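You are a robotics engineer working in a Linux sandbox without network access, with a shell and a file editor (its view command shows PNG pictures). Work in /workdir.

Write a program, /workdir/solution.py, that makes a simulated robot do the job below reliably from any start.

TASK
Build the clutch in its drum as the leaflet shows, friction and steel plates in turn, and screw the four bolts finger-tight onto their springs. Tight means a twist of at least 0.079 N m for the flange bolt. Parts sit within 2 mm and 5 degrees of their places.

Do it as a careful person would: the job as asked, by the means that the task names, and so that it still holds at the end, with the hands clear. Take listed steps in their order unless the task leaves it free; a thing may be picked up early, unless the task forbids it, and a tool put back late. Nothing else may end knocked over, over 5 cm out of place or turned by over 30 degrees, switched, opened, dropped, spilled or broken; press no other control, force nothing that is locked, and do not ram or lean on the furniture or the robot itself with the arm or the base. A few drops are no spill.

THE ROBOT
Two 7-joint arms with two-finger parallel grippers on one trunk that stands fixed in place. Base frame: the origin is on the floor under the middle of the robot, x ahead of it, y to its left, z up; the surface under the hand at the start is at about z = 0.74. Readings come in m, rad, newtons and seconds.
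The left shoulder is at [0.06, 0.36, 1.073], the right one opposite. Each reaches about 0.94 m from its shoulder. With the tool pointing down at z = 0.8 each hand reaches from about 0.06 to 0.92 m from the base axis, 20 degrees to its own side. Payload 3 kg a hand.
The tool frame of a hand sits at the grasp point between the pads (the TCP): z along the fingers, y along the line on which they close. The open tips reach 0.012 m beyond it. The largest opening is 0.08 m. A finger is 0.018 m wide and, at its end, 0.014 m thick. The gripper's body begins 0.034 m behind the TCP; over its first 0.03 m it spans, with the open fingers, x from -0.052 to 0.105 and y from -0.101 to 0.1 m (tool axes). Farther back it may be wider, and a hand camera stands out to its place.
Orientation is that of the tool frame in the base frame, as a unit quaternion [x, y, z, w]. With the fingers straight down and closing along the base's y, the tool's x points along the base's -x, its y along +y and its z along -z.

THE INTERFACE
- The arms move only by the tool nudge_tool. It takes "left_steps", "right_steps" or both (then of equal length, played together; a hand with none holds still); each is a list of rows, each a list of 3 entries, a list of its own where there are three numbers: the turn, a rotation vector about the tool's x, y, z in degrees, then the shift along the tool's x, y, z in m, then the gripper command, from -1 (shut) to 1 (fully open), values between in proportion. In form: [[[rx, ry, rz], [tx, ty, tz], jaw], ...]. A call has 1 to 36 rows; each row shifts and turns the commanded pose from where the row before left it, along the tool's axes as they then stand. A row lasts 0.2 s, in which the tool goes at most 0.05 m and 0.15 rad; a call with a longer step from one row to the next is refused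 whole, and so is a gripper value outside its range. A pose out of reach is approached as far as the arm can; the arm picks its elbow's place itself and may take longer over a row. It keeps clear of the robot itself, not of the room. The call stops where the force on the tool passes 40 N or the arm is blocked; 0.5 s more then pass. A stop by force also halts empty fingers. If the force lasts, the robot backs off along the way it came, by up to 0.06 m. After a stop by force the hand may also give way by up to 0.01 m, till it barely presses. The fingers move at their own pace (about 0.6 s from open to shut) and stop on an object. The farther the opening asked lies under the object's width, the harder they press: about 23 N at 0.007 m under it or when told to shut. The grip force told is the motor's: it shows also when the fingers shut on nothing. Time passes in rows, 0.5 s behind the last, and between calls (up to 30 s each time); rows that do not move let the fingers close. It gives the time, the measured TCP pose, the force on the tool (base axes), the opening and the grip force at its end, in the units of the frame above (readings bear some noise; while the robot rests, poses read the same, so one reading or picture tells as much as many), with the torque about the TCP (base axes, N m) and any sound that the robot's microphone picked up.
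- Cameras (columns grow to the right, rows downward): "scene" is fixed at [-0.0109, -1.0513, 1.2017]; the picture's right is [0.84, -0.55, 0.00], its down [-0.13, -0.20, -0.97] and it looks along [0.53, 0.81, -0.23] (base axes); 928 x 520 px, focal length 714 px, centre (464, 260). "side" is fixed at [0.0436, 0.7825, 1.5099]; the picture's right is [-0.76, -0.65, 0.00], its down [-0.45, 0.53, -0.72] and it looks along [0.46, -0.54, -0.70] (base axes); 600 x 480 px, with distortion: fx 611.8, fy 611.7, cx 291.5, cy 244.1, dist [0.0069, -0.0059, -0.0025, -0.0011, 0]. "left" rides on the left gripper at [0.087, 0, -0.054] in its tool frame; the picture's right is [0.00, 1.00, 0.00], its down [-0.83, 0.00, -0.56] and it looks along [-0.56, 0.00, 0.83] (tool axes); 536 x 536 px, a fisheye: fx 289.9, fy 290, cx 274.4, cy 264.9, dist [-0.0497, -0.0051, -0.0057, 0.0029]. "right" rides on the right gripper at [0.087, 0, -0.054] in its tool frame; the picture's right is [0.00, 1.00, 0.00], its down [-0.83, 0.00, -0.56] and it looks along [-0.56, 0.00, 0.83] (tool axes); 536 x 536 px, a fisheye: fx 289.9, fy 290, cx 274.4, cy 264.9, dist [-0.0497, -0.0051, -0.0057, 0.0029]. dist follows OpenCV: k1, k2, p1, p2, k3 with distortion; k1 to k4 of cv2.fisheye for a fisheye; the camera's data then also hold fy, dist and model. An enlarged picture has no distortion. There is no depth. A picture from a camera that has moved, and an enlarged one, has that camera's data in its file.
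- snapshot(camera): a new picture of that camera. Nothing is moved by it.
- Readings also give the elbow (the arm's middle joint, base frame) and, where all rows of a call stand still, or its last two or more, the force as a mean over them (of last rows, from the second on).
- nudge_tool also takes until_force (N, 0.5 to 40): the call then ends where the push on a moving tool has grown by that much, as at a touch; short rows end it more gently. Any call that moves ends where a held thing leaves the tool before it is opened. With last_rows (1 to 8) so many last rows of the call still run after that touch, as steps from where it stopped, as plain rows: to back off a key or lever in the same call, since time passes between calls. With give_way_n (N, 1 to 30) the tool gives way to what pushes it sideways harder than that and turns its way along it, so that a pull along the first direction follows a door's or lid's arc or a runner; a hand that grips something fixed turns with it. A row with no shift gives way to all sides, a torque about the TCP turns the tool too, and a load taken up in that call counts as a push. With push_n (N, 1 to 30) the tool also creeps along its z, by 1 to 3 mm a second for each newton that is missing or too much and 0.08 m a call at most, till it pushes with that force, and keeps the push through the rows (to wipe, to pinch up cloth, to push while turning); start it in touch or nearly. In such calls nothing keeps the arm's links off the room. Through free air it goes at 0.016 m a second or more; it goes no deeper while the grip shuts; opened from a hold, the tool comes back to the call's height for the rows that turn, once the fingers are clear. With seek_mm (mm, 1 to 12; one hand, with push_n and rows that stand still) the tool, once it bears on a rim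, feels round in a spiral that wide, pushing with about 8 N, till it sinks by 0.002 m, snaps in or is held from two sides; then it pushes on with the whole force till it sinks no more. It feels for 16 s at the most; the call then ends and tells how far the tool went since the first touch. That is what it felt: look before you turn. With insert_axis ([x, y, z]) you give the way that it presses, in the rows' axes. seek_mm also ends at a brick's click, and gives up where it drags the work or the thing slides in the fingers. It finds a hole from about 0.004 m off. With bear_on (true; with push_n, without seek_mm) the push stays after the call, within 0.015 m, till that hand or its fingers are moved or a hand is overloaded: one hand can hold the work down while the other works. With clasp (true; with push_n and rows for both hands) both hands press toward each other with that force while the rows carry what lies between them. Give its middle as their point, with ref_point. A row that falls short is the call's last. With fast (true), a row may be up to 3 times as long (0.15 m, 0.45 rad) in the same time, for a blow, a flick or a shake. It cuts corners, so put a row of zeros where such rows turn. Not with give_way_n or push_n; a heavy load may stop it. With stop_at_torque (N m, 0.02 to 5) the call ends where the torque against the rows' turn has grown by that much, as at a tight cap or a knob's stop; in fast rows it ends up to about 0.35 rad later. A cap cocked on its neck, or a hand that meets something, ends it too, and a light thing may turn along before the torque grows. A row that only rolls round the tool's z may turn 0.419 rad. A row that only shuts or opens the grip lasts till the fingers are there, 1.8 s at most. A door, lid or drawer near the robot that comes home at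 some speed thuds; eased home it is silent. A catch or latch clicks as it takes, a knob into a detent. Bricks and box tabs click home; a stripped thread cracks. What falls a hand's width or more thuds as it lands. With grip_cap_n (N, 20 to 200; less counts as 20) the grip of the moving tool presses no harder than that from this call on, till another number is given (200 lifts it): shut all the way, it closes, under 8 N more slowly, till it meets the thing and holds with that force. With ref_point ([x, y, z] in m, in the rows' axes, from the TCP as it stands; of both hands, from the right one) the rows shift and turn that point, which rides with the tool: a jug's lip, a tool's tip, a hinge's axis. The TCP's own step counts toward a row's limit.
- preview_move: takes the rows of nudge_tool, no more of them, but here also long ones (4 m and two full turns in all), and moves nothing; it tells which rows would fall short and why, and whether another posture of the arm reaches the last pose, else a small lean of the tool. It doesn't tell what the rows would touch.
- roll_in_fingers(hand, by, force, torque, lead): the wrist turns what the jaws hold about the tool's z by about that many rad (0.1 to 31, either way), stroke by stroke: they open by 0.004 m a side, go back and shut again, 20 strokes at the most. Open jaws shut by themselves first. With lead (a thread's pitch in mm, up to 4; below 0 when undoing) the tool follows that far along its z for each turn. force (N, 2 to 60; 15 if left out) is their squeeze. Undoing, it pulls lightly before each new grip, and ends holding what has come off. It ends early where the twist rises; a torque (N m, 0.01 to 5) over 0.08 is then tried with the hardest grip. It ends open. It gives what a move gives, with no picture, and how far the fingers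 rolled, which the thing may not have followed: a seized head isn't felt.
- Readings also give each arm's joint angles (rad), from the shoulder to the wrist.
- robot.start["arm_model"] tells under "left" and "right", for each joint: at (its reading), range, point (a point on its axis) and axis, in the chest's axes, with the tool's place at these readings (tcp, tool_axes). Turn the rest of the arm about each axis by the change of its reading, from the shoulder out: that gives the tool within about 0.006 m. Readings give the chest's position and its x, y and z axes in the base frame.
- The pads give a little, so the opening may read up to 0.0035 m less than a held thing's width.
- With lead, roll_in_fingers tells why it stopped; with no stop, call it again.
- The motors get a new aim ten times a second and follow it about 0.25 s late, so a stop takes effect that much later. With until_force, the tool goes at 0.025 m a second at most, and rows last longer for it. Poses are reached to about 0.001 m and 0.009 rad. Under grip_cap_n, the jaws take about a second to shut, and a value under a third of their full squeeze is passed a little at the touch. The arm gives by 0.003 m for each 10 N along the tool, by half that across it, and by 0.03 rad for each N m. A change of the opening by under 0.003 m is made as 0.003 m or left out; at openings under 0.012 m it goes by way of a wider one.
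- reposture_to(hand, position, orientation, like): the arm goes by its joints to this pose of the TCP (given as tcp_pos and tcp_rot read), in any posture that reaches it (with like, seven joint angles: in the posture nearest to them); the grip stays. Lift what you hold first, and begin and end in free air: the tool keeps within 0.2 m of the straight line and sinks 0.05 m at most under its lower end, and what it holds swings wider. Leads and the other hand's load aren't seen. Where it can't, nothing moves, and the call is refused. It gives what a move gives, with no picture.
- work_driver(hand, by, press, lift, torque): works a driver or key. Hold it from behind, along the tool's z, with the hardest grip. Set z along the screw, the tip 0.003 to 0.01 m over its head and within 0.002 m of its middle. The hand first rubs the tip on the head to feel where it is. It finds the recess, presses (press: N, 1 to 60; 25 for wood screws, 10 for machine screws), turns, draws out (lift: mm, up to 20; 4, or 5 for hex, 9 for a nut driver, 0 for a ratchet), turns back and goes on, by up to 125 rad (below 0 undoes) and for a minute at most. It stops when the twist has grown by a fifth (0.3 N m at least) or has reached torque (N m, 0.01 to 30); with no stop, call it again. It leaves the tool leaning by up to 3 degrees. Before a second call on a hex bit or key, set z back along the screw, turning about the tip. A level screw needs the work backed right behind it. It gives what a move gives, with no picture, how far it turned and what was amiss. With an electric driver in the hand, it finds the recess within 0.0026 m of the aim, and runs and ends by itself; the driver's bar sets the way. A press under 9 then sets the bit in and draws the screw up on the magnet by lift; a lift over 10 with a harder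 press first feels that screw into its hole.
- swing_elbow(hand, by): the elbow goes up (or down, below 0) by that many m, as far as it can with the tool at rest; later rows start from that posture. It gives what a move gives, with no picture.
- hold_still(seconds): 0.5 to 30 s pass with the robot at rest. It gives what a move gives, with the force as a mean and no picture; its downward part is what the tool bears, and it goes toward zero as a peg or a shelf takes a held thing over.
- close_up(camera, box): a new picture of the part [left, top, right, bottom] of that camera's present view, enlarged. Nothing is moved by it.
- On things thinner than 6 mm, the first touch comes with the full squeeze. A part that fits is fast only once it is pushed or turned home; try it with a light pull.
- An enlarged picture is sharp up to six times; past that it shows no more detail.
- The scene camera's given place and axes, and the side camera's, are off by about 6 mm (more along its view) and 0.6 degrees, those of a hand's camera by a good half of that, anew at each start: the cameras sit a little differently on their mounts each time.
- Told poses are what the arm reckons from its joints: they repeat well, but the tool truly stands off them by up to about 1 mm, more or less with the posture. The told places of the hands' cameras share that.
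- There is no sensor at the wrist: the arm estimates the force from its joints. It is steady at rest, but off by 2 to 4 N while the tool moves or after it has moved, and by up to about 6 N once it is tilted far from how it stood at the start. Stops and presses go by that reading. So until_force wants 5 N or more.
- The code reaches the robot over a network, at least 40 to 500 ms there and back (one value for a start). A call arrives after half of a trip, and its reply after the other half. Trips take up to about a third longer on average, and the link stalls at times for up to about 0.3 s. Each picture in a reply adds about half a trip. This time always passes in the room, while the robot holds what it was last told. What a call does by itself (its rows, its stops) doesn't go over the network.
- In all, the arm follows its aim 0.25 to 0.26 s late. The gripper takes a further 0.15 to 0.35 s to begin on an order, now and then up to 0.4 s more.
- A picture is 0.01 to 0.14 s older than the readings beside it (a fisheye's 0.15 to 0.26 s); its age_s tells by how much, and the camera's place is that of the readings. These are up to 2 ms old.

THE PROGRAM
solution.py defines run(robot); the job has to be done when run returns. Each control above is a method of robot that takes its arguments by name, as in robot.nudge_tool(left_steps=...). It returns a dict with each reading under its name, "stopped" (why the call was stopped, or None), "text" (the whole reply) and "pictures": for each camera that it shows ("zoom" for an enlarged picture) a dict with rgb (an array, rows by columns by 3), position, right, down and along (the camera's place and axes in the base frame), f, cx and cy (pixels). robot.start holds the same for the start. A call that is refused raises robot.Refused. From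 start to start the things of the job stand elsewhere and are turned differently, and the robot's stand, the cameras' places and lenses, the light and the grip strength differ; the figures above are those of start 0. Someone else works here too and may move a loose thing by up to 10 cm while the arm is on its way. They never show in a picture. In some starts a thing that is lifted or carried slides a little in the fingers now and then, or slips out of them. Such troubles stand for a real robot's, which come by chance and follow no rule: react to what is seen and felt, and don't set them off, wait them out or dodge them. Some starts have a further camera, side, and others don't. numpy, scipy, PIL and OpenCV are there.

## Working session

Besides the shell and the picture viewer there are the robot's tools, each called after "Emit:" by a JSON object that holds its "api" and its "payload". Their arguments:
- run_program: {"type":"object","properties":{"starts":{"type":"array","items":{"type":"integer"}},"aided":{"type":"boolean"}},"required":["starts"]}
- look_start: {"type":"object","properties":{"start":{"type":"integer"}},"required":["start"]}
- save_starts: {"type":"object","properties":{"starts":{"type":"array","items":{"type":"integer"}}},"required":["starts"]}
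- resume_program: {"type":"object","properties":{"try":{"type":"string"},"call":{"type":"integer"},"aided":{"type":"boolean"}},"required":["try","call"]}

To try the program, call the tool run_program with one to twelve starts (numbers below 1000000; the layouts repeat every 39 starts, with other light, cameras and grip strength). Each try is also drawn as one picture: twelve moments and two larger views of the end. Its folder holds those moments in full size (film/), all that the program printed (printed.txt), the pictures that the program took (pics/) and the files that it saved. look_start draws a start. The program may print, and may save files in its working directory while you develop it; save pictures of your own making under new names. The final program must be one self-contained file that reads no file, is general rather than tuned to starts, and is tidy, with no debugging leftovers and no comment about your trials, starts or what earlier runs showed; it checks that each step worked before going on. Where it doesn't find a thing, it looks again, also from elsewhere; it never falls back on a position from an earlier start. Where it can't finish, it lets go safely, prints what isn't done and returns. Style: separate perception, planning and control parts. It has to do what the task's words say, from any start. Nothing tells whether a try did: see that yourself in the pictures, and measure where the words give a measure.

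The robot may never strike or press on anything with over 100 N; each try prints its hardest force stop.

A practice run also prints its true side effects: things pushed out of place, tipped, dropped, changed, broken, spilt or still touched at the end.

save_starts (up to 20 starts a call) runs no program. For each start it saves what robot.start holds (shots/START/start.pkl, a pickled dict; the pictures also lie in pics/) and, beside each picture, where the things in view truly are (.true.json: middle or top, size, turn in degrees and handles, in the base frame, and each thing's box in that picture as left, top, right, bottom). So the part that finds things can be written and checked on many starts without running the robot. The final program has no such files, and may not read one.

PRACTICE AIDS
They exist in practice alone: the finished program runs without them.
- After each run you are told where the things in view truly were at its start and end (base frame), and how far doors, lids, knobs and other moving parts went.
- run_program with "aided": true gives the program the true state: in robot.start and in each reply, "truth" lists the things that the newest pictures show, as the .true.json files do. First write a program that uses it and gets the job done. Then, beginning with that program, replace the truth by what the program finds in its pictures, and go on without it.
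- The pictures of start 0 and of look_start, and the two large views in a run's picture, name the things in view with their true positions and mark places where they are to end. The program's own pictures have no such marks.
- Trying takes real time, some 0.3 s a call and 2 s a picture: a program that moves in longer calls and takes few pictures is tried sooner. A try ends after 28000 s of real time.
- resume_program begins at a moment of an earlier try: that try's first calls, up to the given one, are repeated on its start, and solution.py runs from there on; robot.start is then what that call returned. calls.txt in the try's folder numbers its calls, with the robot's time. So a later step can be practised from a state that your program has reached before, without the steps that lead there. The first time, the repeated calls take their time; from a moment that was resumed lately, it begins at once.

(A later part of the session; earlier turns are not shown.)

```bash
cd /workdir && cat src/e_planning.py
```

```text
# ======================================================================================
# Planning: where the parts belong, how they can be gripped, and where the hands can go
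# ======================================================================================

ORDER = [HUB] + 3 * [FRICTION, STEEL] + [FRICTION, PIN, COVER] + 4 * [SPRING] + 4 * [BOLT]

# Heights over the drum's foot: where a part is lined up, where it is let go, and how far short of that it may stop.
Fitting = collections.namedtuple("Fitting", "hover release short")
FITTINGS = {HUB: Fitting(72, 33.1, 2), FRICTION: Fitting(87, 68.5, 2), STEEL: Fitting(87, 68.5, 2),
            PIN: Fitting(64, 50.6, 3), COVER: Fitting(86, 54.2, 3), SPRING: Fitting(87, 63.8, 6), BOLT: Fitting(95, 77.2, 1.5)}
STACK_FOOT, PLATE_PITCH, BOLT_HOME = 37.3, {FRICTION: 2.9, STEEL: 1.7}, 71.3

Grasp = collections.namedtuple("Grasp", "cost tool width")
Transfer = collections.namedtuple("Transfer", "cost grasp start goal")


def home_height(shape, built):
    """How high over the drum's foot the next part of that shape sits in the end."""
    if shape in PLATE_PITCH:
        return STACK_FOOT + sum(PLATE_PITCH.get(thing.shape, 0) for thing in built)
    return BOLT_HOME if shape is BOLT else FITTINGS[shape].release


def seats(shape, built):
    """Where the fingers may put the next part of that shape, in the drum's frame. Bolts go in crosswise."""
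    if shape not in (SPRING, BOLT):
        return [shift(FITTINGS[shape].release * Z)]
    taken = [place(thing.seat) * (1, 1, 0) for thing in built if thing.shape is shape]
    free = [post for post in POSTS if all(length(post - other) > 5 for other in taken)]
    return [shift(post + FITTINGS[shape].release * Z) for post in ([-taken[0]] if shape is BOLT and len(taken) == 1 else free)]


def pinch(lowest, pitch, aside=0.0, reach=0.0, roll=0.0):
    """A tool pose in a part's frame: the fingers come down to `lowest`, their middle is `aside` off the grip line."""
    middle = lowest + 8 * np.cos(np.radians(pitch)) + 9 * abs(np.sin(np.radians(pitch)))
    return shift((np.sign(pitch) * aside, reach, middle)) @ DOWN @ turn((roll, pitch, 0)) @ shift((8 - TIP) * Z)


@functools.cache
def grasps(shape):
    """The ways to grip a shape, the surest first. Each holds for every turn in which the shape looks alike."""
    if shape in PLATE_PITCH:
        reach, width = (52.5, 17.5) if shape is FRICTION else (47.4, 13.2)
        found = [Grasp(cost + abs(roll) / 2 + abs(pitch) / 3, pinch(lowest, pitch, 0, reach, roll) @ way, width)
                 for lowest, cost in ((-2.5, 0), (-1, 3), (0.6, 12)) for roll in (0, -6, 6) for pitch in (0, -10, 10)
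                 for way in spun(np.eye(4), 360, 180) if lowest < -2 or not (pitch or roll)]
    elif shape.small:
        width, depths = {PIN: (7.9, (13, 10, 17)), SPRING: (16.4, (15, 19, 11, 7)), BOLT: (12.0, (20.5, 22.5))}[shape]
        found = [Grasp(abs(pitch) / 12 + aside / 3 + abs(lowest - depths[0]) / 3, pinch(lowest, pitch, aside), width)
                 for lowest in depths for pitch in spread(63, 7) for aside in ((0, 2, 4, 6, 8) if abs(pitch) > 20 else (0,))]
    elif shape is HUB:
        found = [Grasp(abs(pitch) / 6, turn(45 * Z) @ pinch(29.8, pitch), 64.4) for pitch in spread(21, 7)]
    else:
        found = [Grasp(abs(pitch) / 10, pinch(14.8, pitch), 22.9) for pitch in spread(42, 7)]
    return sorted(found, key=lambda grasp: grasp.cost)


def alike_poses(shape, pose, step):
    """All poses in which the shape offers the same hold to the fingers."""
    if shape.small and lean(pose) > 10:
        pose = pose @ turn(bearing(pose[2, :2]) * Z)
    ends = [pose] + [pose @ shift(shape.height * Z) @ DOWN] * (shape in (SPRING, FRICTION, STEEL))
    return [way for end in ends if lean(end) < 125 for way in spun(end, 360, step if shape.small else shape.period)]


def way_in(part, tool):
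    """The direction in which the open fingers can leave a part, or come to it."""
    way = Z + 0.5 * axis(part)
    return unit(way - tool[:3, 1] * (way @ tool[:3, 1]))


def free_spots(relief, radius):
    """A few open places on the table that both hands reach."""
    spots = grid(20, 100, 180, 0) + (480, 0, relief.level + 1)
    room = sum(relief.depth(spots[:, None] + tube_skin(0, 0, 0, radius + more, 0, 0, 8)) < 0 for more in (15, 40, 70, 110))
    merit, found = np.where(room > 0, room - length(spots[:, :2] - (480, 0), axis=1) / 300, 0), []
    while merit.max() > 0 and len(found) < 3:
        found.append(spots[merit.argmax()] - Z)
        merit[length(spots - found[-1], axis=1) < 70] = 0
    return found


def rests(shape, scene, relief, slant):
    """Poses in which a part can be set down at that slant, to be gripped anew. Plates go on empty rails if they can."""
    if shape in PLATE_PITCH:
        return [rails.pose @ turn(angle * Z) for rails in scene.rails for angle in (0, -8, 8)
                if relief.depth(carry(raised(rails.pose, 2), shape.skin[::5]), 2) < 0]
    attitude = turn(slant * Y)
    return [raised(shift(spot) @ attitude, -carry(attitude, shape.hull)[:, 2].min()) @ way
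            for spot in free_spots(relief, shape.radius) for way in spun(np.eye(4), 0 if shape.small else 90, 30)]


def hand_pose(point, yaw, pitch=0.0):
    return shift(point) @ turn(yaw * Z) @ DOWN @ turn(pitch * Y)


class Reach:
    """What one arm can reach, and its straight ways between poses."""

    STRETCH, WRIST_BACK, WRIST_ASIDE, ROLL = 719.4, 206.8, 88.0, 160.0
    BALL = unit(box_skin((-1, -1, -1), (1, 1, 1), 0.4))

    def __init__(self, start, side):
        self.shoulder = 1000 * np.add(start["chest position"], start["arm_model"][side]["point"][0])
        self.outward = 1 if side == "left" else -1

    def middle_yaw(self, point):
        """The yaw of the hand at which the last joint stands in the middle of its range."""
        return bearing(point - self.shoulder) - 45 * self.outward

    def yaw(self, tool):
        middle = self.middle_yaw(place(tool))
        return middle + wrap(heading(tool @ DOWN) - middle)

    def wrist(self, tool):
        """The point where forearm and wrist meet, and the way to it from the tool's axis."""
        centre = place(tool) - self.WRIST_BACK * axis(tool)
        inward = unit(self.shoulder - centre - axis(tool) * ((self.shoulder - centre) @ axis(tool)))
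        return centre + self.WRIST_ASIDE * inward, inward

    def skin(self, tool, opening):
        """Points on the fingers, the hand and the wrist."""
        joint, inward = self.wrist(tool)
        across = 75 * np.cross(inward, axis(tool))
        return np.vstack([carry(tool, finger_skin(round(opening))), carry(tool, HAND_SKIN),
                          joint + 70 * self.BALL, joint + across + 50 * self.BALL, joint - across + 50 * self.BALL])

    def strain(self, tool):
        """Near 0 where the arm is at ease, more towards its limits, and infinite beyond them."""
        tilt = np.degrees(np.arccos(np.clip(-tool[2, 2], -1, 1)))
        spare = self.STRETCH - length(self.wrist(tool)[0] - self.shoulder)
        roll = abs(self.yaw(tool) - self.middle_yaw(place(tool))) + tilt / 3
        if spare < 3 or roll > self.ROLL or tilt > 64:
            return np.inf
        return 25 / spare + max(0, roll - 120) / 30 + (tilt / 40) ** 2

    def upright(self, point, yaw):
        """The hand with the middle of its pads at the point, leaning no more than it must to reach there."""
        outward = unit((point - self.shoulder) * (1, 1, 0))
        poses = [shift(point) @ turn(tilt * np.cross(outward, Z)) @ hand_pose((TIP - 4) * Z, yaw) for tilt in range(12)]
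        return next((pose for pose in poses if length(self.wrist(pose)[0] - self.shoulder) < self.STRETCH - 6), poses[-1])

    def glide(self, start, goal, pace=1.0):
        """Poses for the rows of a straight move that starts and ends softly."""
        ends = [np.r_[place(tool), rotation_of(swing(-Z, axis(tool))), self.yaw(tool)] for tool in (start, goal)]
        change = ends[1] - ends[0]
        count = int(max(length(change[:3]) / 30, (length(change[3:6]) + abs(change[6])) / 5.2) / pace) + 1
        shares = (1 - np.cos(np.pi * np.arange(1, count + 1) / count)) / 2
        return [shift(at[:3]) @ turn(at[3:6]) @ turn(at[6] * Z) @ DOWN for at in ends[0] + shares[:, None] * change]


class Planner:
    """Chooses poses and ways for one arm among the things on the table."""

    CROWDING = {8: 0, 5: 0.3, 3: 1, 2: 2, 1: 4, 0: 8, -1: np.inf}

    def __init__(self, reach, relief):
        self.reach, self.relief = reach, relief

    def cost(self, tool, opening):
        strain = self.reach.strain(tool)
        return strain if np.isinf(strain) else strain + self.CROWDING[self.relief.clearance(self.reach.skin(tool, opening))]

    def opening(self, tool, width):
        """How far to open the fingers round something of that width."""
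        return min((width + more for more in (14, 10, 6)), key=lambda opening: self.cost(tool, opening) - opening / 10)

    def pick_cost(self, thing, start, grasp):
        tool = start @ grasp.tool
        if abs(tool[2, 1]) > 0.36:
            return np.inf
        cost = self.cost(tool, grasp.width + 6) + 6 * abs(tool[2, 1])
        if np.isfinite(cost) and lean(start) > 5:
            cost = max(cost, *(self.cost(shift(way * way_in(start, tool)) @ tool, grasp.width + 6) for way in (8, 16, 25)))
        off_flats = abs(wrap(bearing(thing.pose[:3, :3].T @ tool[:3, 1]), 60)) if thing.shape is BOLT else 0
        return cost + off_flats / 12 + abs(self.reach.yaw(tool)) / 300

    def transfer(self, thing, goals):
        """The best way to take a thing to one of the goals in a single grip, or None."""
        shape, best = thing.shape, Transfer(np.inf, None, None, None)
        starts = alike_poses(shape, thing.pose, 10)
        ends = [end for goal in goals for end in (alike_poses(shape, goal, 15) if lean(goal) < 10 else
                                                  [shift(place(goal)) @ way @ shift(-place(goal)) @ roll
                                                   for way in spun(np.eye(4), 360, 30) for roll in spun(goal, 360, 180)])]
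        for grasp in grasps(shape):
            if grasp.cost >= best.cost or not (starts and ends):
                break
            picks = [grasp.cost + self.pick_cost(thing, start, grasp) for start in starts]
            if min(picks) < best.cost:
                puts = [self.cost(end @ grasp.tool, grasp.width + 6) + abs(self.reach.yaw(end @ grasp.tool)) / 120 for end in ends]
                if min(picks) + min(puts) < best.cost:
                    best = Transfer(min(picks) + min(puts), grasp, starts[np.argmin(picks)], ends[np.argmin(puts)])
        return best if best.grasp else None

    def viewpoints(self, points, distance, yaw, asides):
        """The cost of looking at the points, and the hand poses side by side that show them best."""
        def cost(tool):
            sight = unit(place(tool @ CAMERA_MOUNT) - points)
            hidden = self.relief.depth(points[:, None] + sight[:, None] * np.arange(5, 110, 2)[:, None], 0) > 0
            return self.cost(raised(tool, -15), 80) + self.reach.strain(tool) + 8 * hidden.mean() + abs(self.reach.yaw(tool) - yaw) / 150

        back = shift(-place(CAMERA_MOUNT) - distance * axis(turn(-17 * Y)))
        rows = [[hand_pose(points.mean(0), yaw + more, pitch) @ back @ shift(aside * Y) for aside in asides]
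                for more in range(-180, 180, 30) for pitch in (0, 15, -15, -30)]
        return min(((np.mean([cost(tool) for tool in row]), row) for row in rows), key=lambda option: option[0])

    def route(self, start, goal, opening, load):
        """Corners of a way up, over and down to the goal that keeps the hand and its load above everything."""
        def at(tool, height):
            return raised(tool, max(0, height - tool[2, 3]))

        options = []
        for inward in (0, 90, 180):
            corners = [start] + [shift(-inward * X) @ end for end in (start, goal) if inward] + [goal]
            tools = [start] + [tool for a, b in zip(corners, corners[1:]) for tool in self.reach.glide(a, b, 0.4)]
            height = 18 + max(tool[2, 3] + self.relief.depth(np.vstack([self.reach.skin(tool, opening), carry(tool, load)]))
                              for tool in tools)
            overreach = sum(np.isinf(self.reach.strain(at(tool, height))) for tool in tools)
            options.append((height + inward / 2 + 50 * overreach, [at(corner, height) for corner in corners] + [goal]))
        return min(options, key=lambda option: option[0])[1]
```

```bash
cd /workdir && cat src/f_control.py src/g_job.py dev/debug.py dev/r1.py
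```

```text
# ======================================================================================
# Control: moving an arm, gripping, and taking pictures with its camera
# ======================================================================================

class Setback(Exception):
    """A step did not work out; the scene has to be looked at again."""


class Arm:
    def __init__(self, robot, side):
        self.robot, self.side = robot, side
        self.reach = Reach(robot.start, side)
        self.lens = robot.start["pictures"][side]
        self.mount, self.untwisted, self.table_colour = CAMERA_MOUNT, False, None
        self.reading = robot.start
        self.opening = 80.0

    def read(self, name):
        return np.array(self.reading[f"{self.side}_{name}"])

    @property
    def pose(self):
        pose = shift(1000 * self.read("tcp_pos"))
        pose[:3, :3] = Rotation.from_quat(self.read("tcp_rot")).as_matrix()
        return pose

    @property
    def gap(self):
        return 1000 * float(self.read("finger_gap"))

    def rows(self, poses):
        steps = [inverse(a) @ b for a, b in zip([self.pose] + poses, poses)]
        return [[rotation_of(step).tolist(), (place(step) / 1000).tolist(), self.opening / 40 - 1] for step in steps]

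    def follow(self, poses, **options):
        """Goes through the poses, one to a row; gives the reason for a stop, if there was one."""
        rows = self.rows(poses)
        for first in range(0, len(rows), 36):
            self.reading = self.robot.nudge_tool(**{f"{self.side}_steps": rows[first:first + 36]}, **options)
            if self.reading["stopped"]:
                return self.reading["stopped"]
        return None

    def move(self, *goals, pace=1.0):
        poses = [pose for a, b in zip((self.pose,) + goals, goals) for pose in self.reach.glide(a, b, pace)]
        stop = self.follow(poses + 2 * poses[-1:])
        miss = inverse(goals[-1]) @ self.pose
        if stop or length(place(miss)) > 12 or length(rotation_of(miss)) > 5:
            raise Setback(f"the {self.side} arm did not arrive: {stop or 'it fell short'}")

    def feel_to(self, goal, force=7):
        """Goes slowly towards the goal, and stops at a touch."""
        stop = self.follow(self.reach.glide(self.pose, goal, 0.12), until_force=force)
        if stop and "left the tool" in stop:
            raise Setback(stop)

    def seek(self, radius):
        """Lets the held part feel for its hole, straight down."""
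        self.follow([self.pose] * 3, push_n=8, seek_mm=radius, insert_axis=(-self.pose[2, :3]).tolist())

    def screw(self, angle, torque):
        """Turns a bolt with the fingers; gives the reason for a stop, if there was one."""
        self.reading = self.robot.roll_in_fingers(hand=self.side, by=angle, torque=torque, lead=float(np.sign(angle)))
        self.opening = self.gap
        return self.reading["stopped"]

    def trim(self, goal, tolerance=0.25):
        """Works the hand onto the goal with a dying wobble, which overcomes the friction in the joints."""
        wobble = [shift((1 - k / 9) * polar(1.8, 120 * k, (-1) ** k)) for k in range(10)]
        for _ in range(3):
            miss = inverse(goal) @ self.pose
            if length(place(miss)) < tolerance and length(rotation_of(miss)) < 2 * tolerance:
                return
            self.follow([step @ goal for step in wobble] + [goal] * 2)

    def set_opening(self, opening):
        self.opening = float(np.clip(opening, 0, 80))
        self.follow([self.pose] * 3)

    def lens_pixels(self, points):
        seen = carry(inverse(self.pose @ self.mount), points)
        off_axis = np.arctan2(length(seen[:, :2], axis=1), seen[:, 2])
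        bent = off_axis * np.polyval(np.r_[self.lens["dist"][::-1], 1], off_axis ** 2)
        return unit(seen[:, :2]) * bent[:, None] * self.lens["f"] + (self.lens["cx"], self.lens["cy"])

    def look(self, points):
        """An enlarged view that takes in the points."""
        pixels = self.lens_pixels(points).clip(8, np.array(self.lens["rgb"].shape[1::-1]) - 9)
        box = np.r_[pixels.min(0) - 4, pixels.max(0) + 4].round().astype(int).tolist()
        picture = self.robot.close_up(camera=self.side, box=box)["pictures"]["zoom"]
        tool = self.pose
        axes = np.c_[picture["right"], picture["down"], picture["along"]]
        tool[:3, :3] = Rotation.from_matrix(axes @ CAMERA_MOUNT[:3, :3].T).as_matrix()
        return View(picture, tool, self.mount, self.gap, self.table_colour)

    def calibrate(self):
        self.mount, views = CAMERA_MOUNT, []
        for opening in (30, 80):
            self.set_opening(opening)
            for finger in np.split(finger_edges(self.gap)[:, :3], 2):
                views.append(self.look(carry(self.pose, (finger[:, None] + grid(7, 7, 7, 7)).reshape(-1, 3))))
        self.mount, support = find_mount(views)
        return support


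# ======================================================================================
# The job
# ======================================================================================

class Job:
    FINGER_TIGHT = 0.16
    NO_LOAD = np.zeros((0, 3))

    def __init__(self, robot):
        self.left, self.right = self.arms = Arm(robot, "left"), Arm(robot, "right")
        self.scene = Scene()

    # Getting about

    def travel(self, arm, goal, load=NO_LOAD, but=None):
        route = Planner(arm.reach, self.scene.relief(but)).route(arm.pose, goal, max(arm.opening, arm.gap), load)
        arm.move(*route, pace=0.7 if len(load) else 1.0)

    def park(self, arm):
        berth = hand_pose((620, 560 * arm.reach.outward, self.scene.level + 310), 0)
        if length(place(berth) - place(arm.pose)) > 20:
            self.travel(arm, berth)

    def make_room_for(self, arm):
        self.park(self.right if arm is self.left else self.left)

    # Looking

    def overhead_view(self, arm, middle, aside):
        """A view straight down on a strip of the table."""
        level, tiles = self.scene.level, []
        eye = np.array([600, middle + aside, level + 390])
        for rows, pitch in (((865,), 0), ((635, 405), 24)):
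            if arm.table_colour is None and not tiles:
                arm.move(hand_pose(eye, 0, pitch) @ shift(-place(arm.mount)))
                arm.calibrate()
            self.travel(arm, hand_pose(eye, 0, pitch) @ shift(-place(arm.mount)))
            tiles += [arm.look(grid(1, 1, 1, 0) * (120, 132, 0) + (x, middle + y, level)) for x in rows for y in (-127, 127)]
        view = overhead(tiles, np.array([290, middle - 255]), np.array([980, middle + 255]), level, 1.7)
        arm.table_colour = view.table_colour = table_colour_in(view)
        return view

    def close_views(self, thing, margin, arm=None, yaw=0.0, pair=False):
        """Views of a thing by that arm, or by the other if it sees far better. A small thing is seen from two places."""
        framed = thing.outline(margin)
        distance = 130 + 1.1 * length(framed - thing.middle, axis=1).max()
        points = carry(thing.pose, thing.shape.skin[::len(thing.shape.skin) // 60])
        relief, asides = self.scene.relief(thing), (-48, 48) if pair or thing.shape.small else (0,)
        options = [(*Planner(one.reach, relief).viewpoints(points, distance, yaw, asides), one) for one in self.arms]
        cost, poses, arm = min(options, key=lambda option: option[0] + 3 * (option[2] is not (arm or self.left)))
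        if np.isinf(cost):
            raise Setback(f"no hand can look at the {thing.shape.name}")
        self.make_room_for(arm)
        views = []
        for pose in sorted(poses, key=lambda pose: length(place(pose) - place(arm.pose))):
            self.travel(arm, pose)
            if arm.opening < 80:
                arm.set_opening(80)
            views.append(arm.look(framed))
        return views

    def untwist(self, arm, thing):
        arm.mount = turn(-find_twist(thing, self.close_views(thing, 10, arm, pair=True)) * Z) @ arm.mount
        arm.untwisted = True

    def inspect(self, thing, arm=None, yaw=0.0):
        """Corrects a loose thing's pose from close views, and tells whether it is there."""
        views = self.close_views(thing, 16, arm, yaw)
        found = recognise(thing, views, neighbours(self.scene.things(thing), thing.middle))
        if found.support > 0.45:
            thing.pose, thing.support = found.pose, found.support
        return found.support > 0.45

    def survey(self, aside=0.0):
        """Finds anew what lies on the table."""
        scene = self.scene
        for arm in self.arms:
            arm.opening = 80
        views = [self.overhead_view(self.left, 520, aside), self.overhead_view(self.right, -220, aside)]
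        self.park(self.right)
        views.append(self.overhead_view(self.left, 150, aside))
        if not scene.drum:
            drum = find_drum(views, scene.level)
            if not drum or drum.support < 0.45:
                raise Setback("the drum is not in view")
            scene.drum, scene.leaflet = drum, find_leaflet(views, drum)
            self.untwist(self.left, drum)
        round_drum = self.close_views(scene.drum, 10, pair=True)
        if not scene.built:
            scene.drum = locate(DRUM, [scene.drum.pose], grid(1, 4, 4, 6), 1, round_drum, (5, 5, 5, 0.001, 0.001, 2))
            scene.level = scene.drum.pose[2, 3] - 0.4
        wanted = collections.Counter(ORDER[len(scene.built):])
        scene.boards, scene.pegboards = find_boards(views, scene.level)
        scene.loose = []
        large = [shape for shape in wanted if not shape.small]
        self.take_stock([thing for view in views if large
                         for thing in find_large_parts(view, large, scene.level, (15, 30, 45) if aside else ())], wanted)
        plates = [thing for thing in scene.loose if thing.shape in PLATE_PITCH]
        rails = [find_rails([min(views, key=lambda view: abs(view.camera[1, 3] - thing.pose[1, 3]))], place(thing.pose),
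                            scene.level, neighbours(plates, thing.middle)) for thing in scene.rails or plates]
        scene.rails = [thing for thing in rails if thing.support > 0.4]
        if plates and not self.right.untwisted:
            self.untwist(self.right, min(plates, key=lambda thing: length(thing.middle - self.right.reach.shoulder)))
        small, ground = [shape for shape in wanted if shape.small], scene.relief()
        self.take_stock([thing for view in views + round_drum
                         for thing in find_small_parts(view, small, ground, scene.things())], wanted)

    def take_stock(self, sightings, wanted):
        """Enters the best sightings as loose parts, as many as are wanted; doubtful ones get a close look first."""
        def is_new(thing):
            return all(length(thing.middle - other.middle) > (13 if thing.shape.small else 30)
                       for other in self.scene.loose + self.scene.built
                       if other is not thing and other.shape.small == thing.shape.small)

        def doubtful(thing):
            return thing.support < (0.62 if thing.shape.small else 0.5) or lean(thing.pose) > 10

        for thing in sorted(sightings, key=lambda thing: doubtful(thing) - thing.support):
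            if is_new(thing) and sum(other.shape is thing.shape for other in self.scene.loose) < wanted[thing.shape]:
                self.scene.loose.append(thing)
                if doubtful(thing) and not (self.inspect(thing) and is_new(thing)):
                    self.scene.loose.remove(thing)

    # Moving parts

    def plan(self, thing, to_seat=True):
        """The next move for a thing: its arm, its transfer, and whether that ends in the drum. None if there is none."""
        scene, relief, options = self.scene, self.scene.relief(thing), []
        aims = [(0, [scene.drum.pose @ seat for seat in seats(thing.shape, scene.built)])] * to_seat
        aims += [(7, rests(thing.shape, scene, relief, 0))]
        aims += [(20, rests(thing.shape, scene, relief, slant)) for slant in thing.shape.resting_leans[:1] if lean(thing.pose) > 45]
        for detour, goals in aims:
            for arm in self.arms:
                extra = detour + 2 * (arm is self.right)
                if all(extra < option[0] for option in options):
                    transfer = Planner(arm.reach, relief).transfer(thing, goals)
                    options += [(transfer.cost + extra, arm, transfer, not detour)] if transfer else []
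        return min(options, key=lambda option: option[0], default=(np.inf, None, None, False))

    def pick(self, arm, thing, transfer):
        """Grips and lifts a thing; gives its pose in the hand."""
        tool, width = transfer.start @ transfer.grasp.tool, transfer.grasp.width
        ready = shift(25 * way_in(transfer.start, tool)) @ tool
        self.make_room_for(arm)
        arm.opening = Planner(arm.reach, self.scene.relief(thing)).opening(tool, width)
        self.travel(arm, ready)
        arm.trim(ready, 0.4)
        view, others = arm.look(thing.outline(8)), neighbours(self.scene.things(thing), thing.middle)
        seen = locate(thing.shape, [thing.pose], grid(1, 3, 3, 0), 1, [view], FREE_SLACK, others, tries=2)
        arm.feel_to(tool)
        if length(place(arm.pose) - place(tool)) > 2.5:
            raise Setback(f"the fingers met something on their way to the {thing.shape.name}")
        arm.set_opening(0)
        if not width - 3.5 < arm.gap < width + 2.2:
            raise Setback(f"the fingers did not close on the {thing.shape.name}")
        hold = inverse(arm.pose) @ transfer.start
        hold = shift(-carry(hold, place(transfer.grasp.tool))[1] * Y) @ hold
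        self.scene.loose.remove(thing)
        arm.move(raised(arm.pose, 30), pace=0.3)
        return hold

    def check_hold(self, arm, shape, hold):
        """The pose in the hand as the camera sees it now."""
        view = arm.look(Thing(shape, arm.pose @ hold).outline(9))
        held = recognise_held(shape, hold, view)
        if held.support < 0.4:
            raise Setback(f"the {shape.name} is not in the hand as it should be")
        seen = inverse(view.tool) @ held.pose
        return seen @ turn(-heading(inverse(hold) @ seen) * Z) if shape.small else seen

    def set_down(self, arm, shape, hold, goal):
        self.travel(arm, raised(goal, 22) @ inverse(hold), carry(hold, shape.skin[::20]))
        hold = self.check_hold(arm, shape, hold)
        arm.move(raised(goal, 10) @ inverse(hold), pace=0.5)
        arm.trim(raised(goal, 10) @ inverse(hold))
        arm.feel_to(raised(goal, -0.5) @ inverse(hold), 6)
        self.scene.loose.append(Thing(shape, arm.pose @ hold))
        self.let_go(arm, self.scene.loose[-1])
        return self.scene.loose[-1]

    def let_go(self, arm, thing):
        arm.set_opening(Planner(arm.reach, self.scene.relief(thing)).opening(raised(arm.pose, 2), arm.gap + 1))
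        arm.move(shift(25 * way_in(thing.pose, arm.pose)) @ arm.pose, pace=0.3)

    def insert(self, arm, shape, hold, seat):
        """Lines a held part up over its seat and lowers it as far as the fingers can take it."""
        scene, fitting = self.scene, FITTINGS[shape]

        def tool_at(height, drum):
            return drum.pose @ raised(seat, height - seat[2, 3]) @ inverse(hold)

        self.travel(arm, tool_at(fitting.hover + 4, scene.drum), carry(hold, shape.skin[::20]))
        for _ in range(3):
            hold = self.check_hold(arm, shape, hold)
            drum = locate(DRUM, [scene.drum.pose], grid(1, 2, 2, 1), 1, [arm.look(scene.drum.outline())],
                          (1, 1, 1, 0.001, 0.001, 0.5), scene.built + [Thing(shape, arm.pose @ hold)], tries=1)
            if drum.support < 0.4 or length(place(drum.pose) - place(scene.drum.pose)) > 3:
                drum = scene.drum
            arm.move(tool_at(fitting.hover, drum), pace=0.5)
            arm.trim(tool_at(fitting.hover, drum))
            end = tool_at(fitting.release, drum)
            arm.feel_to(raised(end, 0 if shape in PLATE_PITCH else -1))
            if arm.pose[2, 3] > end[2, 3] + fitting.short and shape not in PLATE_PITCH:
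                arm.seek(3)
            if arm.pose[2, 3] < end[2, 3] + fitting.short:
                return Thing(shape, arm.pose @ hold)
            arm.move(raised(arm.pose, tool_at(fitting.hover, drum)[2, 3] - arm.pose[2, 3]), pace=0.3)
        raise Setback(f"the {shape.name} does not go into its place")

    def tighten(self, arm, bolt):
        """Screws down a bolt that stands in its post, taking it anew from straight above if need be."""
        tool = arm.reach.upright(carry(bolt.pose, 24.6 * Z), arm.reach.yaw(arm.pose))
        miss = inverse(tool) @ arm.pose
        if length(place(miss)) > 1.5 or lean(miss) > 3.5:
            self.let_go(arm, bolt)
            arm.opening = 26
            arm.move(raised(tool, 20), pace=0.6)
            arm.trim(raised(tool, 20))
            arm.feel_to(tool)
        for _ in range(5):
            stop = arm.screw(31, self.FINGER_TIGHT)
            if stop:
                return "torque asked" in stop
        return False

    def verify(self, shape, seat):
        """Looks whether the part sits in its seat, and enters it as built in if it does."""
        scene = self.scene
        expected = Thing(shape, scene.drum.pose @ seat, seat=seat)
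        views, others = self.close_views(expected, 16), [scene.drum] + scene.built
        found = locate(shape, spun(expected.pose, shape.period * shape.small, 12), grid(1, 2, 2, 12) + 10 * Z, 1, views, FREE_SLACK, others)
        miss = inverse(expected.pose) @ found.pose
        if found.support < 0.4 or length(found.middle - expected.middle) > 2.2 or lean(miss) > (6 if shape.small else 2):
            raise Setback(f"the {shape.name} does not sit in its place")
        if shape in PLATE_PITCH and is_lined(found.pose, views[0], others) != (shape is FRICTION):
            raise Setback(f"the {shape.name} is not on top of the stack")
        scene.built.append(expected)

    def fit_part(self, shape):
        """Brings one part of that shape into the clutch."""
        things = [thing for thing in self.scene.loose if thing.shape is shape]
        if not things:
            raise Setback(f"no {shape.name} was seen")
        plans = {thing: self.plan(thing) for thing in things}
        thing = min(things, key=lambda thing: plans[thing][0] - 100 * (shape is SPRING and lean(thing.pose) > 45))
        _, arm, transfer, _ = plans[thing]
        for _ in range(4):
            if not self.inspect(thing, arm, arm.reach.yaw(transfer.start @ transfer.grasp.tool) if arm else 0):
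                raise Setback(f"the {shape.name} is no longer where it was")
            _, arm, transfer, final = self.plan(thing)
            if not transfer:
                raise Setback(f"the {shape.name} cannot be gripped")
            hold = self.pick(arm, thing, transfer)
            if final:
                seat = inverse(self.scene.drum.pose) @ transfer.goal
                placed = self.insert(arm, shape, hold, seat)
                if shape is BOLT:
                    self.tighten(arm, placed)
                self.let_go(arm, placed)
                return self.verify(shape, raised(seat, home_height(shape, self.scene.built) - seat[2, 3]))
            thing = self.set_down(arm, shape, hold, transfer.goal)
            _, arm, transfer, _ = self.plan(thing)
        raise Setback(f"the {shape.name} cannot be brought to the drum")


import pickle, time as _time, traceback
np.set_printoptions(precision=1, suppress=True, linewidth=200)
_LOG = open('log.txt', 'w'); _N = [0, 0]; _TR = [None]
def _f(x): return f'{x:.2f}' if isinstance(x, (float, np.floating)) else '(' + ' '.join(f'{v:.1f}' for v in x.ravel()) + ')' if isinstance(x, np.ndarray) else x
def log(*a): print(f'c{_N[1]}', *map(_f, a), file=_LOG, flush=True)
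def six(T): return np.r_[place(T), rotation_of(T)]
def pos(T): return np.r_[place(T), heading(T), lean(T)]
def _save(v, pic, mount, side):
    v.n = _N[0]; _N[0] += 1
    pickle.dump(dict(pic=pic, png=cv2.imencode('.png', np.uint8(np.clip(v.rgb, 0, 255))[..., ::-1])[1], tool=v.tool, mount=mount, gap=v.gap, side=side, tc=v.table_colour, truth=_TR[0]), open(f'v{v.n:03d}.pkl', 'wb'))
def _wrap(cls, name, after=None, before=None):
    old = getattr(cls, name) if cls else globals()[name]
    def new(*a, **k):
        if before: before(*a, **k)
        r = old(*a, **k)
        if after: after(r, *a, **k)
        return r
    setattr(cls, name, new) if cls else globals().__setitem__(name, new)
_pic = lambda v: dict(f=v.focal, cx=v.centre[0] + .5, cy=v.centre[1] + .5)
_wrap(Arm, 'look', lambda v, s, *a: _save(v, _pic(v), s.mount, s.side))
_wrap(Job, 'overhead_view', lambda v, s, arm, *a: _save(v, _pic(v), inverse(v.tool) @ v.camera, arm.side))
_FITS = []; _Q = [0]
def _true(th):
    c = [t for t in (_TR[0] or []) if isinstance(t, dict) and th.shape.name in t.get('name', '') and 'centre' in t]
    if not c: return ''
    t = min(c, key=lambda t: length(np.array(t['centre']) * 1000 - th.middle)); d = th.middle - np.array(t['centre']) * 1000
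    return f"err{_f(d)} T{t.get('tilt')}" if length(d) < 30 else ''
def _fit(r, shape, guesses, offsets, step, views, *a, **k):
    if not _Q[0]: log('    fit', len(_FITS), shape.name[:6], [v.n for v in views], pos(r.pose), 's', r.support, _true(r))
    _FITS.append((shape.name, r.pose, [v.n for v in views], r.support, guesses[len(guesses) // 2])); pickle.dump(_FITS, open('fits.pkl', 'wb'))
_wrap(None, 'locate', _fit)
for _n in ('find_small_parts', 'find_large_parts', 'find_rails', 'find_boards'): _wrap(None, _n, lambda *a, **k: _Q.__setitem__(0, 0), lambda *a, **k: _Q.__setitem__(0, 1))
_wrap(Arm, 'calibrate', lambda r, s: log('cal', s.side, r, six(s.mount @ inverse(CAMERA_MOUNT))))
_wrap(Arm, 'feel_to', lambda r, s, g, *a: log('    feel', s.side[0], 'miss', place(s.pose) - place(g), 'F', s.read('wrist_force'), 'j', s.read('joint angles')))
_wrap(Arm, 'seek', lambda r, s, *a: log('    seek', place(s.pose), s.read('wrist_force')), lambda s, *a: log('    seek from', place(s.pose)))
_wrap(Job, 'survey', lambda r, s, *a: log('SURVEY level', s.scene.level, 'rails', len(s.scene.rails), *[f'{t.shape.name[:3]}({t.middle[0]:.0f},{t.middle[1]:.0f},L{lean(t.pose):.0f},{t.support:.2f})' for t in s.scene.loose]))
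_wrap(Job, 'pick', lambda r, s, arm, th, t: log('    held gap', arm.gap), lambda s, arm, th, t: log('  pick', arm.side, 'cost', t.cost, 'grasp', t.grasp.cost, pos(t.start @ t.grasp.tool @ DOWN), '->', pos(t.goal @ t.grasp.tool @ DOWN)))
_wrap(Job, 'check_hold', lambda r, s, arm, shape, hold: log('    slid', np.r_[place(r) - place(hold), rotation_of(r @ inverse(hold))]))
def _state(s):
    sc = s.scene; T = lambda t: t and (t.shape.name, t.pose, t.support, t.seat)
    d = {k: [T(t) for t in v] if k != 'boards' and isinstance(v, list) else T(v) if isinstance(v, Thing) else v for k, v in vars(sc).items()}
    pickle.dump((d, [(a.mount, a.table_colour, a.opening) for a in s.arms]), open(f'state{_N[1]}.pkl', 'wb'))
def _restore(s, blob):
    d, arms = pickle.loads(blob); S = {x.name: x for x in globals().values() if isinstance(x, Shape)}; T = lambda t: Thing(S[t[0]], *t[1:])
    for k, v in d.items(): setattr(s.scene, k, [T(t) for t in v] if k != 'boards' and isinstance(v, list) else T(v) if isinstance(v, tuple) else v)
    for a, x in zip(s.arms, arms): a.mount, a.table_colour, a.opening = x
_wrap(Job, 'fit_part', None, lambda s, shape: (_state(s), log('PART', len(s.scene.built), shape.name, 't', s.left.robot.last['time'], 'cpu', _time.process_time())))
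_STATE = None
_init = Job.__init__
def _init2(s, robot):
    if _STATE: _N[1] = _STATE[0]
    _init(s, Spy(robot))
    if _STATE: _restore(s, _STATE[1])
Job.__init__ = _init2
_wrap(Setback, '__init__', lambda r, s, *a: log('SETBACK', *a))
class Spy:
    def __init__(s, robot):
        s.robot = robot; s.start = s.last = dict(robot.start); s.Refused = robot.Refused
        if 'left' not in s.start['pictures'] or 'left_tcp_pos' not in s.start:
            r = {h: s.snapshot(camera=h) for h in ('left', 'right')}
            s.start = {**s.start, **s.hold_still(seconds=0.5), 'pictures': {h: r[h]['pictures'][h] for h in r}}
    def __getattr__(s, name):
        def call(**k):
            _N[1] += 1
            try: r = getattr(s.robot, name)(**k)
            except s.Refused as e: log('REFUSED', name, e); raise
            if 'time' in r: s.last = r
            if r.get('truth'): _TR[0] = r['truth']
            extra = {a: b for a, b in r.items() if b is not None and a not in ('pictures', 'text', 'truth', 'time') and not any(w in a for w in ('tcp_', 'joint', 'elbow', 'chest', '_torque', 'wrist', 'finger_gap', 'grasp_force'))}
            if r.get('stopped') or name == 'roll_in_fingers' or 'seek_mm' in k or any('sound' in x or 'heard' in x for x in r): log('    !', name, extra)
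            return r
        return call
def run(robot):
    job=Job(robot)
    try:
        if not _STATE: job.survey()
        for shape in ORDER[len(job.scene.built):]: job.fit_part(shape)
        for a in job.arms: job.park(a)
        log('DONE')
    except Exception: log(traceback.format_exc()[-700:])
```

```bash
cd /workdir && cat dev/tools.py dev/show.py dev/ed.py; cat dev/summ.py summ.py 2>/dev/null; ls runs | tail -5; ls runs/016_start0 | head -30; cat runs/016_start0/log.txt | cut -c1-200 | head -120
```

```text
import sys,os,glob,pickle,json,time
ROOT='/workdir/'
for f in sorted(glob.glob(ROOT+'src/[a-y]_*.py')): exec(compile(open(f).read(),f,'exec'))
np.set_printoptions(precision=2,suppress=True,linewidth=200)
def oldview(f,mount=CAMERA_MOUNT):
    d=pickle.load(open(ROOT+f,'rb'))
    cam=shift(d['position']*1000); cam[:3,:3]=Rotation.from_matrix(np.array([d['right'],d['down'],d['along']]).T).as_matrix()
    return View(d,cam@inverse(CAMERA_MOUNT),mount,d['gap']*1000,np.array([82,100,117.]))
def loadview(run,n):
    d=sorted(glob.glob(ROOT+f'runs/{run}*'))[0]; f=glob.glob(f'{d}/v{n:03d}*.pkl')[0]
    m=pickle.load(open(f,'rb')); m['pic']['rgb']=cv2.imdecode(m['png'],1)[...,::-1]
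    v=View(m['pic'],m['tool'],m['mount'],m['gap'],m.get('tc',np.array([82,100,117.]))); v.meta=m; return v
def six(T): return np.r_[place(T),rotation_of(T)]
def draw(v,things=(),k=1.5,gain=1.3,others=(),pts=None,rot=True):
    im=cv2.resize(cv2.convertScaleAbs(v.image[...,::-1],alpha=gain),None,fx=k,fy=k,interpolation=cv2.INTER_CUBIC)
    sets=[v.edges_of(t.shape,t.pose,[o for o in others if o is not t])[0] for t in things]+([] if pts is None else [pts])
    for P,c in zip(sets,itertools.cycle([(0,255,0),(0,0,255),(255,255,0),(255,0,255),(0,255,255)])):
        for u in v.project(P): cv2.circle(im,tuple(int(x) for x in np.clip((u+.5)*k*16-8,-1e6,1e6)),13,c,-1,cv2.LINE_AA,4)
    return im[::-1,::-1].copy() if rot else im
def sheet(ims,cols,out='/tmp/a.png'):
    ims=list(ims); ims+=[ims[0]*0]*(-len(ims)%cols)
    cv2.imwrite(out,np.vstack([np.hstack(ims[i:i+cols]) for i in range(0,len(ims),cols)]))
def pos(T): return np.r_[place(T), heading(T), lean(T)]
SH={s.name:s for s in list(globals().values()) if isinstance(s,Shape)}
def fits(run): return pickle.load(open(sorted(glob.glob(ROOT+f'runs/{run}*'))[0]+'/fits.pkl','rb'))
# usage: show.py run cols k items...   (item: fN fit, vN view)
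exec(open('/workdir/dev/tools.py').read())
run,cols,k=sys.argv[1],int(sys.argv[2]),float(sys.argv[3]); d=sorted(glob.glob(ROOT+f'runs/{run}*'))[0]
F=pickle.load(open(d+'/fits.pkl','rb')) if os.path.exists(d+'/fits.pkl') else []
S={s.name:s for s in globals().values() if isinstance(s,Shape)}; ims=[]
for it in sys.argv[4:]:
    a,_,b=it[1:].partition('-')
    for n in range(int(a),int(b or a)+1):
        new=[draw(loadview(run,n),k=k)] if it[0]=='v' else [draw(loadview(run,i),[Thing(S[F[n][0]],F[n][1])],k=k) for i in F[n][2]]
        for im in new: cv2.putText(im,it[0]+str(n),(3,14),0,.5,(0,255,255))
        ims+=new
sheet(ims,cols)
import re
def sub(f,a,b,n=1):
    f='/workdir/'+f; s=open(f).read(); assert s.count(a)>=1,(f,a); assert n==0 or s.count(a)==n,(f,a,s.count(a)); open(f,'w').write(s.replace(a,b))
def between(f,a,b,new):
    f='/workdir/'+f; s=open(f).read(); i=s.index(a); j=s.index(b,i+1) if b else len(s); open(f,'w').write(s[:i]+new+s[j:])
import json,glob,pickle
import sys
for s in map(int,sys.argv[1:]):
    T={}
    for f in glob.glob(f'shots/{s}/pics/*.true.json'):
        for t in json.load(open(f))['things']:
            T[(t['name'],tuple(t.get('centre',t.get('top',[]))))]=t
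    o=[]
    for k in sorted(T):
        t=T[k]
        n=t['name'].split()[-1] if 'plate' not in t['name'] else t['name'][:3]
        if n in('bro','ste') and t['tilt']==0 and abs(t['centre'][2]-.758)<.0015: continue
        c=t['centre']
        o.append(f"{n[:3]}({c[0]*1000:.0f},{c[1]*1000:.0f},{c[2]*1000-740:.0f}{'|T%d'%t['tilt'] if t['tilt'] else ''})")
    print(s,' '.join(o))
013_start5
013_start9
014_start0
015_start3
016_start0
calls.txt
film
film.png
fits.pkl
log.txt
pics
printed.txt
solution.py
state117.pkl
state143.pkl
state170.pkl
state197.pkl
state222.pkl
state249.pkl
state43.pkl
state69.pkl
state93.pkl
v000.pkl
v001.pkl
v002.pkl
v003.pkl
v004.pkl
v005.pkl
v006.pkl
v007.pkl
v008.pkl
v009.pkl
v010.pkl
v011.pkl
v012.pkl
c7 cal left 0.84 (1.5 -0.9 3.0 0.1 0.2 -0.3)
c22 cal right 0.88 (-2.7 -0.2 1.3 -0.1 0.2 0.1)
c39     fit 0 drum [28] (747.7 150.1 741.9 -0.6 0.1) s 0.69 
c39     fit 1 leafle [10, 21, 28] (843.2 149.5 741.9 0.2 0.1) s 0.69 
c43     fit 2 drum [29, 30] (748.5 149.8 740.7 -0.6 0.1) s 0.63 
c43 SURVEY level 740.33 rails 7 fri(547,418,L0,0.83) fri(697,397,L2,0.83) ste(606,-225,L0,0.81) ste(606,-84,L0,0.80) ste(758,-84,L0,0.77) hub(584,237,L0,0.71) fri(717,543,L2,0.54) fri(567,564,L0,0.54)
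c43 PART 0 hub t 55.20 cpu 18.72
c47     fit 98 hub [31, 32] (582.0 235.6 739.6 3.1 0.6) s 0.55 err(0.8 0.4 0.1) T0
c47     fit 99 hub [31, 32] (581.7 236.5 740.4 2.9 0.2) s 0.54 err(0.7 1.4 1.0) T0
c47     fit 100 hub [31, 32] (581.7 236.5 740.4 2.9 0.2) s 0.54 err(0.7 1.4 0.9) T0
c47   pick left cost 1.23 grasp 0.00 (581.7 235.3 781.6 48.1 0.6) -> (748.6 149.8 815.8 44.4 0.1)
c51     fit 101 hub [33] (581.5 235.6 740.4 2.9 0.1) s 0.72 err(0.5 0.7 1.0) T0
c52     feel l miss (0.5 -0.3 -0.5) F (-0.7 -0.4 0.7) j (0.3 0.5 -0.1 2.2 0.1 0.4 1.0)
c54     held gap 64.30
c56     fit 102 hub [34] (748.2 149.8 817.1 -0.8 0.8) s 0.65 err(0.3 0.0 0.7) T1
c56     slid (0.2 0.0 -0.6 -0.0 0.7 0.2)
c57     fit 103 drum [35] (747.5 150.0 741.3 -0.6 0.1) s 0.76 
c62     feel l miss (0.2 0.1 0.9) F (-0.5 -0.6 2.1) j (0.4 0.8 -0.1 1.5 0.1 0.8 1.0)
c69     fit 104 hub [36, 37] (748.6 150.5 773.9 -0.7 0.3) s 0.51 err(1.8 0.4 0.5) T0
c69 PART 1 friction plate t 125.70 cpu 23.49
c73     fit 105 fricti [38, 39] (567.1 564.0 757.2 50.1 0.7) s 0.61 err(1.1 2.0 0.7) T0
c73   pick left cost 1.32 grasp 0.00 (619.4 568.7 766.5 -84.9 0.7) -> (749.2 202.3 818.9 -0.6 0.1)
c78     fit 106 fricti [40] (566.4 563.8 757.0 50.4 0.4) s 0.66 err(0.4 1.8 0.5) T0
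c79     feel l miss (-0.2 0.2 0.0) F (-0.3 -0.9 1.1) j (-0.5 0.7 0.1 2.0 -0.1 0.5 -1.8)
c81     held gap 17.50
c83     fit 107 fricti [41] (748.0 150.0 831.9 -0.7 1.4) s 0.75 err(-0.0 -0.0 0.4) T1
c83     slid (0.4 0.2 0.2 -0.5 1.1 -0.1)
c84     fit 108 drum [42] (747.0 150.3 741.2 -0.7 0.1) s 0.65 
c86     feel l miss (-0.2 -0.0 -0.1) F (0.1 -0.5 1.4) j (0.3 0.8 -0.0 1.6 0.0 0.8 0.2)
c93     fit 109 fricti [43, 44] (748.1 149.7 778.6 -0.7 0.7) s 0.65 err(1.1 -0.3 1.1) T0
c93 PART 2 steel plate t 184.40 cpu 26.99
c97     fit 110 steel  [45, 46] (607.3 -84.6 756.8 5.1 1.1) s 0.55 err(1.3 0.4 -0.2) T0
c97     fit 111 steel  [45, 46] (607.1 -85.0 756.4 4.4 1.5) s 0.59 err(1.1 -0.0 -0.6) T0
c97     fit 112 steel  [45, 46] (607.1 -85.0 756.3 4.3 1.5) s 0.60 err(1.1 -0.1 -0.7) T0
c97   pick left cost 1.17 grasp 0.00 (559.8 -88.9 765.8 -85.7 1.5) -> (748.0 102.4 818.9 -0.6 0.1)
c99     fit 113 steel  [47] (606.6 -85.7 756.8 4.4 0.2) s 0.90 err(0.6 -0.7 -0.2) T0
c100     feel l miss (0.2 0.3 -0.2) F (1.9 -1.4 1.2) j (0.6 0.8 0.2 1.7 -0.3 0.7 -0.6)
c102     held gap 12.80
c104     fit 114 steel  [48] (749.6 150.1 833.1 179.2 1.3) s 0.72 err(1.6 0.1 0.1) T1
c104     slid (-0.7 0.4 -0.5 0.0 -1.3 -0.2)
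c105     fit 115 drum [49] (748.2 149.9 741.4 -0.7 0.1) s 0.69 
c110     feel l miss (0.7 -0.0 0.3) F (-0.3 -0.3 1.6) j (0.4 0.9 -0.1 1.3 0.1 0.9 0.3)
c117     fit 116 steel  [50, 51] (748.5 150.9 781.0 179.8 0.8) s 0.53 err(0.5 0.9 -0.0) T0
c117 PART 3 friction plate t 237.50 cpu 30.69
c121     fit 117 fricti [52, 53] (547.0 415.5 757.1 36.7 1.0) s 0.65 err(-0.0 -0.5 0.6) T0
c121   pick left cost 0.98 grasp 0.00 (494.9 423.2 766.1 81.7 1.0) -> (749.2 202.3 818.9 -0.6 0.1)
c125     fit 118 fricti [54] (547.4 415.1 757.1 37.0 0.1) s 0.85 err(0.4 -0.9 0.6) T0
c126     feel l miss (0.2 0.1 -0.2) F (-0.2 0.4 1.1) j (0.2 0.4 -0.2 2.5 0.5 0.2 0.9)
c128     held gap 17.50
c130     fit 119 fricti [55] (748.9 150.2 831.2 -0.4 0.8) s 0.75 err(-0.2 0.2 0.7) T1
c130     slid (-0.0 0.1 -0.0 -0.5 -0.4 -0.5)
c131     fit 120 drum [56] (746.7 150.6 741.6 -0.6 0.1) s 0.61 
c136     feel l miss (0.2 0.0 0.4) F (-0.5 -1.4 0.0) j (0.3 0.8 -0.1 1.5 0.1 0.8 0.1)
c143     fit 121 fricti [57, 58] (747.2 150.0 782.9 -0.7 0.2) s 0.68 err(0.2 1.0 0.4) T0
c143 PART 4 steel plate t 295.60 cpu 34.13
c148     fit 122 steel  [59, 60] (758.4 -85.4 756.3 24.3 0.3) s 0.65 err(0.4 -0.4 -0.7) T0
c148   pick left cost 2.66 grasp 0.00 (711.2 -80.6 765.8 -95.7 0.3) -> (748.0 102.4 818.9 -0.6 0.1)
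c152     fit 123 steel  [61] (758.4 -86.0 757.0 24.2 0.3) s 0.89 err(0.4 -1.0 -0.0) T0
c153     feel l miss (0.1 -0.1 0.4) F (-0.1 -0.5 0.2) j (0.5 1.2 0.2 0.9 -0.3 1.0 -1.0)
c155     held gap 12.80
c157     fit 124 steel  [62] (749.3 149.8 831.7 179.2 0.7) s 0.68 err(1.3 -0.2 0.7) T1
c157     slid (-0.6 0.4 -0.7 0.0 0.5 -0.1)
c158     fit 125 drum [63] (748.3 149.9 741.4 -0.7 0.1) s 0.67 
c163     feel l miss (-0.1 -0.3 -0.1) F (-0.3 0.3 0.6) j (0.4 0.9 -0.1 1.4 0.1 0.9 0.3)
c170     fit 126 steel  [64, 65] (747.5 150.5 785.4 179.4 0.1) s 0.65 err(0.5 0.5 0.4) T0
c170 PART 5 friction plate t 364.50 cpu 38.10
c174     fit 127 fricti [66, 67] (716.6 543.8 756.3 78.2 1.7) s 0.61 err(0.6 0.7 -0.2) T0
c174   pick left cost 0.98 grasp 0.00 (665.2 554.2 766.1 78.2 1.7) -> (749.2 202.3 818.9 -0.6 0.1)
c179     fit 128 fricti [68] (717.1 543.4 756.8 78.8 0.8) s 0.66 err(1.1 0.3 0.3) T0
c180     feel l miss (0.2 0.0 -0.1) F (-0.2 -0.1 1.4) j (0.0 0.8 -0.4 1.8 0.4 0.6 0.8)
c182     held gap 17.60
c184     fit 129 fricti [69] (748.8 149.9 832.4 -0.7 0.6) s 0.54 err(-0.2 -0.1 0.9) T1
c184     slid (0.6 0.2 -1.7 0.5 0.8 0.3)
c185     fit 130 drum [70] (747.3 150.2 741.2 -0.7 0.1) s 0.65 
c190     feel l miss (0.2 0.4 0.5) F (-0.2 -0.7 1.1) j (0.3 0.8 -0.1 1.5 0.0 0.8 0.2)
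c197     fit 131 fricti [71, 72] (748.5 150.0 787.6 -1.0 0.1) s 0.65 err(1.5 0.0 1.1) T0
c197 PART 6 steel plate t 425.50 cpu 41.92
c201     fit 132 steel  [73, 74] (607.2 -226.0 756.4 14.4 0.9) s 0.62 err(1.2 -1.0 -0.6) T0
c201   pick left cost 9.26 grasp 3.33 (561.5 -214.1 768.2 -105.6 10.5) -> (748.8 102.4 820.3 -0.6 10.1)
c203     fit 133 steel  [75] (606.2 -226.5 756.7 14.3 0.2) s 0.93 err(0.2 -1.5 -0.3) T0
c204     feel l miss (0.0 0.2 -0.6) F (0.1 -1.2 -0.1) j (0.8 1.2 0.2 0.9 -0.4 1.2 -0.8)
c206     held gap 12.80
c209     fit 134 steel  [76] (749.8 150.3 830.4 179.3 0.8) s 0.75 err(1.7 0.3 0.4) T1
c209     slid (-1.0 0.3 -0.4 -1.0 -0.3 -0.1)
c210     fit 135 drum [77] (748.1 149.8 741.0 -0.6 0.1) s 0.73 
c215     feel l miss (0.3 -0.2 -0.1) F (-0.2 -0.1 0.2) j (0.3 1.0 -0.0 1.1 0.1 1.2 0.3)
c222     fit 136 steel  [78, 79] (748.7 151.0 790.2 179.4 0.2) s 0.60 err(1.7 0.0 0.2) T0
c222 PART 7 friction plate t 483.20 cpu 46.72
c226     fit 137 fricti [80, 81] (698.9 396.6 757.6 20.0 0.3) s 0.68 err(1.9 0.6 1.1) T0
c226   pick left cost 2.11 grasp 0.00 (746.4 374.4 767.3 65.0 0.3) -> (748.0 97.3 818.9 -0.6 0.1)
c231     fit 138 fricti [82] (698.7 396.9 757.6 19.9 0.1) s 0.88 err(1.7 0.9 1.1) T0
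c232     feel l miss (-0.0 0.4 -0.5) F (1.1 -1.3 1.0) j (0.3 0.9 -0.3 1.6 0.4 0.7 0.9)
c234     held gap 17.50
c236     fit 139 fricti [83] (749.3 149.6 831.3 179.3 0.2) s 0.73 err(1.3 -0.4 -0.2) T0
c236     slid (-0.0 -0.0 -0.0 -0.1 0.2 0.1)
c237     fit 140 drum [84] (748.4 149.9 741.3 -0.6 0.1) s 0.64 
c242     feel l miss (-0.5 0.1 0.3) F (0.5 -0.8 0.1) j (0.4 0.9 -0.1 1.4 0.1 0.9 0.3)
c249     fit 141 fricti [85, 86] (748.6 150.2 792.0 179.3 0.2) s 0.68 err(1.6 0.2 0.5) T0
c249 PART 8 lifter pin t 545.80 cpu 50.29
c253     fit 142 lifter [87, 88] (504.4 -114.1 741.0 -0.0 0.1) s 0.59 err(1.4 -0.1 1.0) T0
c253     fit 143 lifter [87, 88] (504.1 -114.3 757.3 51.2 178.0) s 0.61 err(1.5 -0.1 -8.7) T0
c253     fit 144 lifter [87, 88] (504.1 -114.3 757.4 49.7 178.2) s 0.60 err(1.5 -0.1 -8.6) T0
c253 SETBACK the lifter pin cannot be gripped
c253 Traceback (most recent call last):
  File "solution.py", line 1494, in run
    for shape in ORDER[len(job.scene.built):]: job.fit_part(shape)
                                               ~~~~~~~~~~~~^^^^^^^
  File "solution.py", line 1432, in new
    r = old(*a, **k)
  File "solution.py", line 1404, in fit_part
    raise Setback(f"the {shape.name} cannot be gripped")
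<run_path>.Setback: the lifter pin cannot be gripped
```

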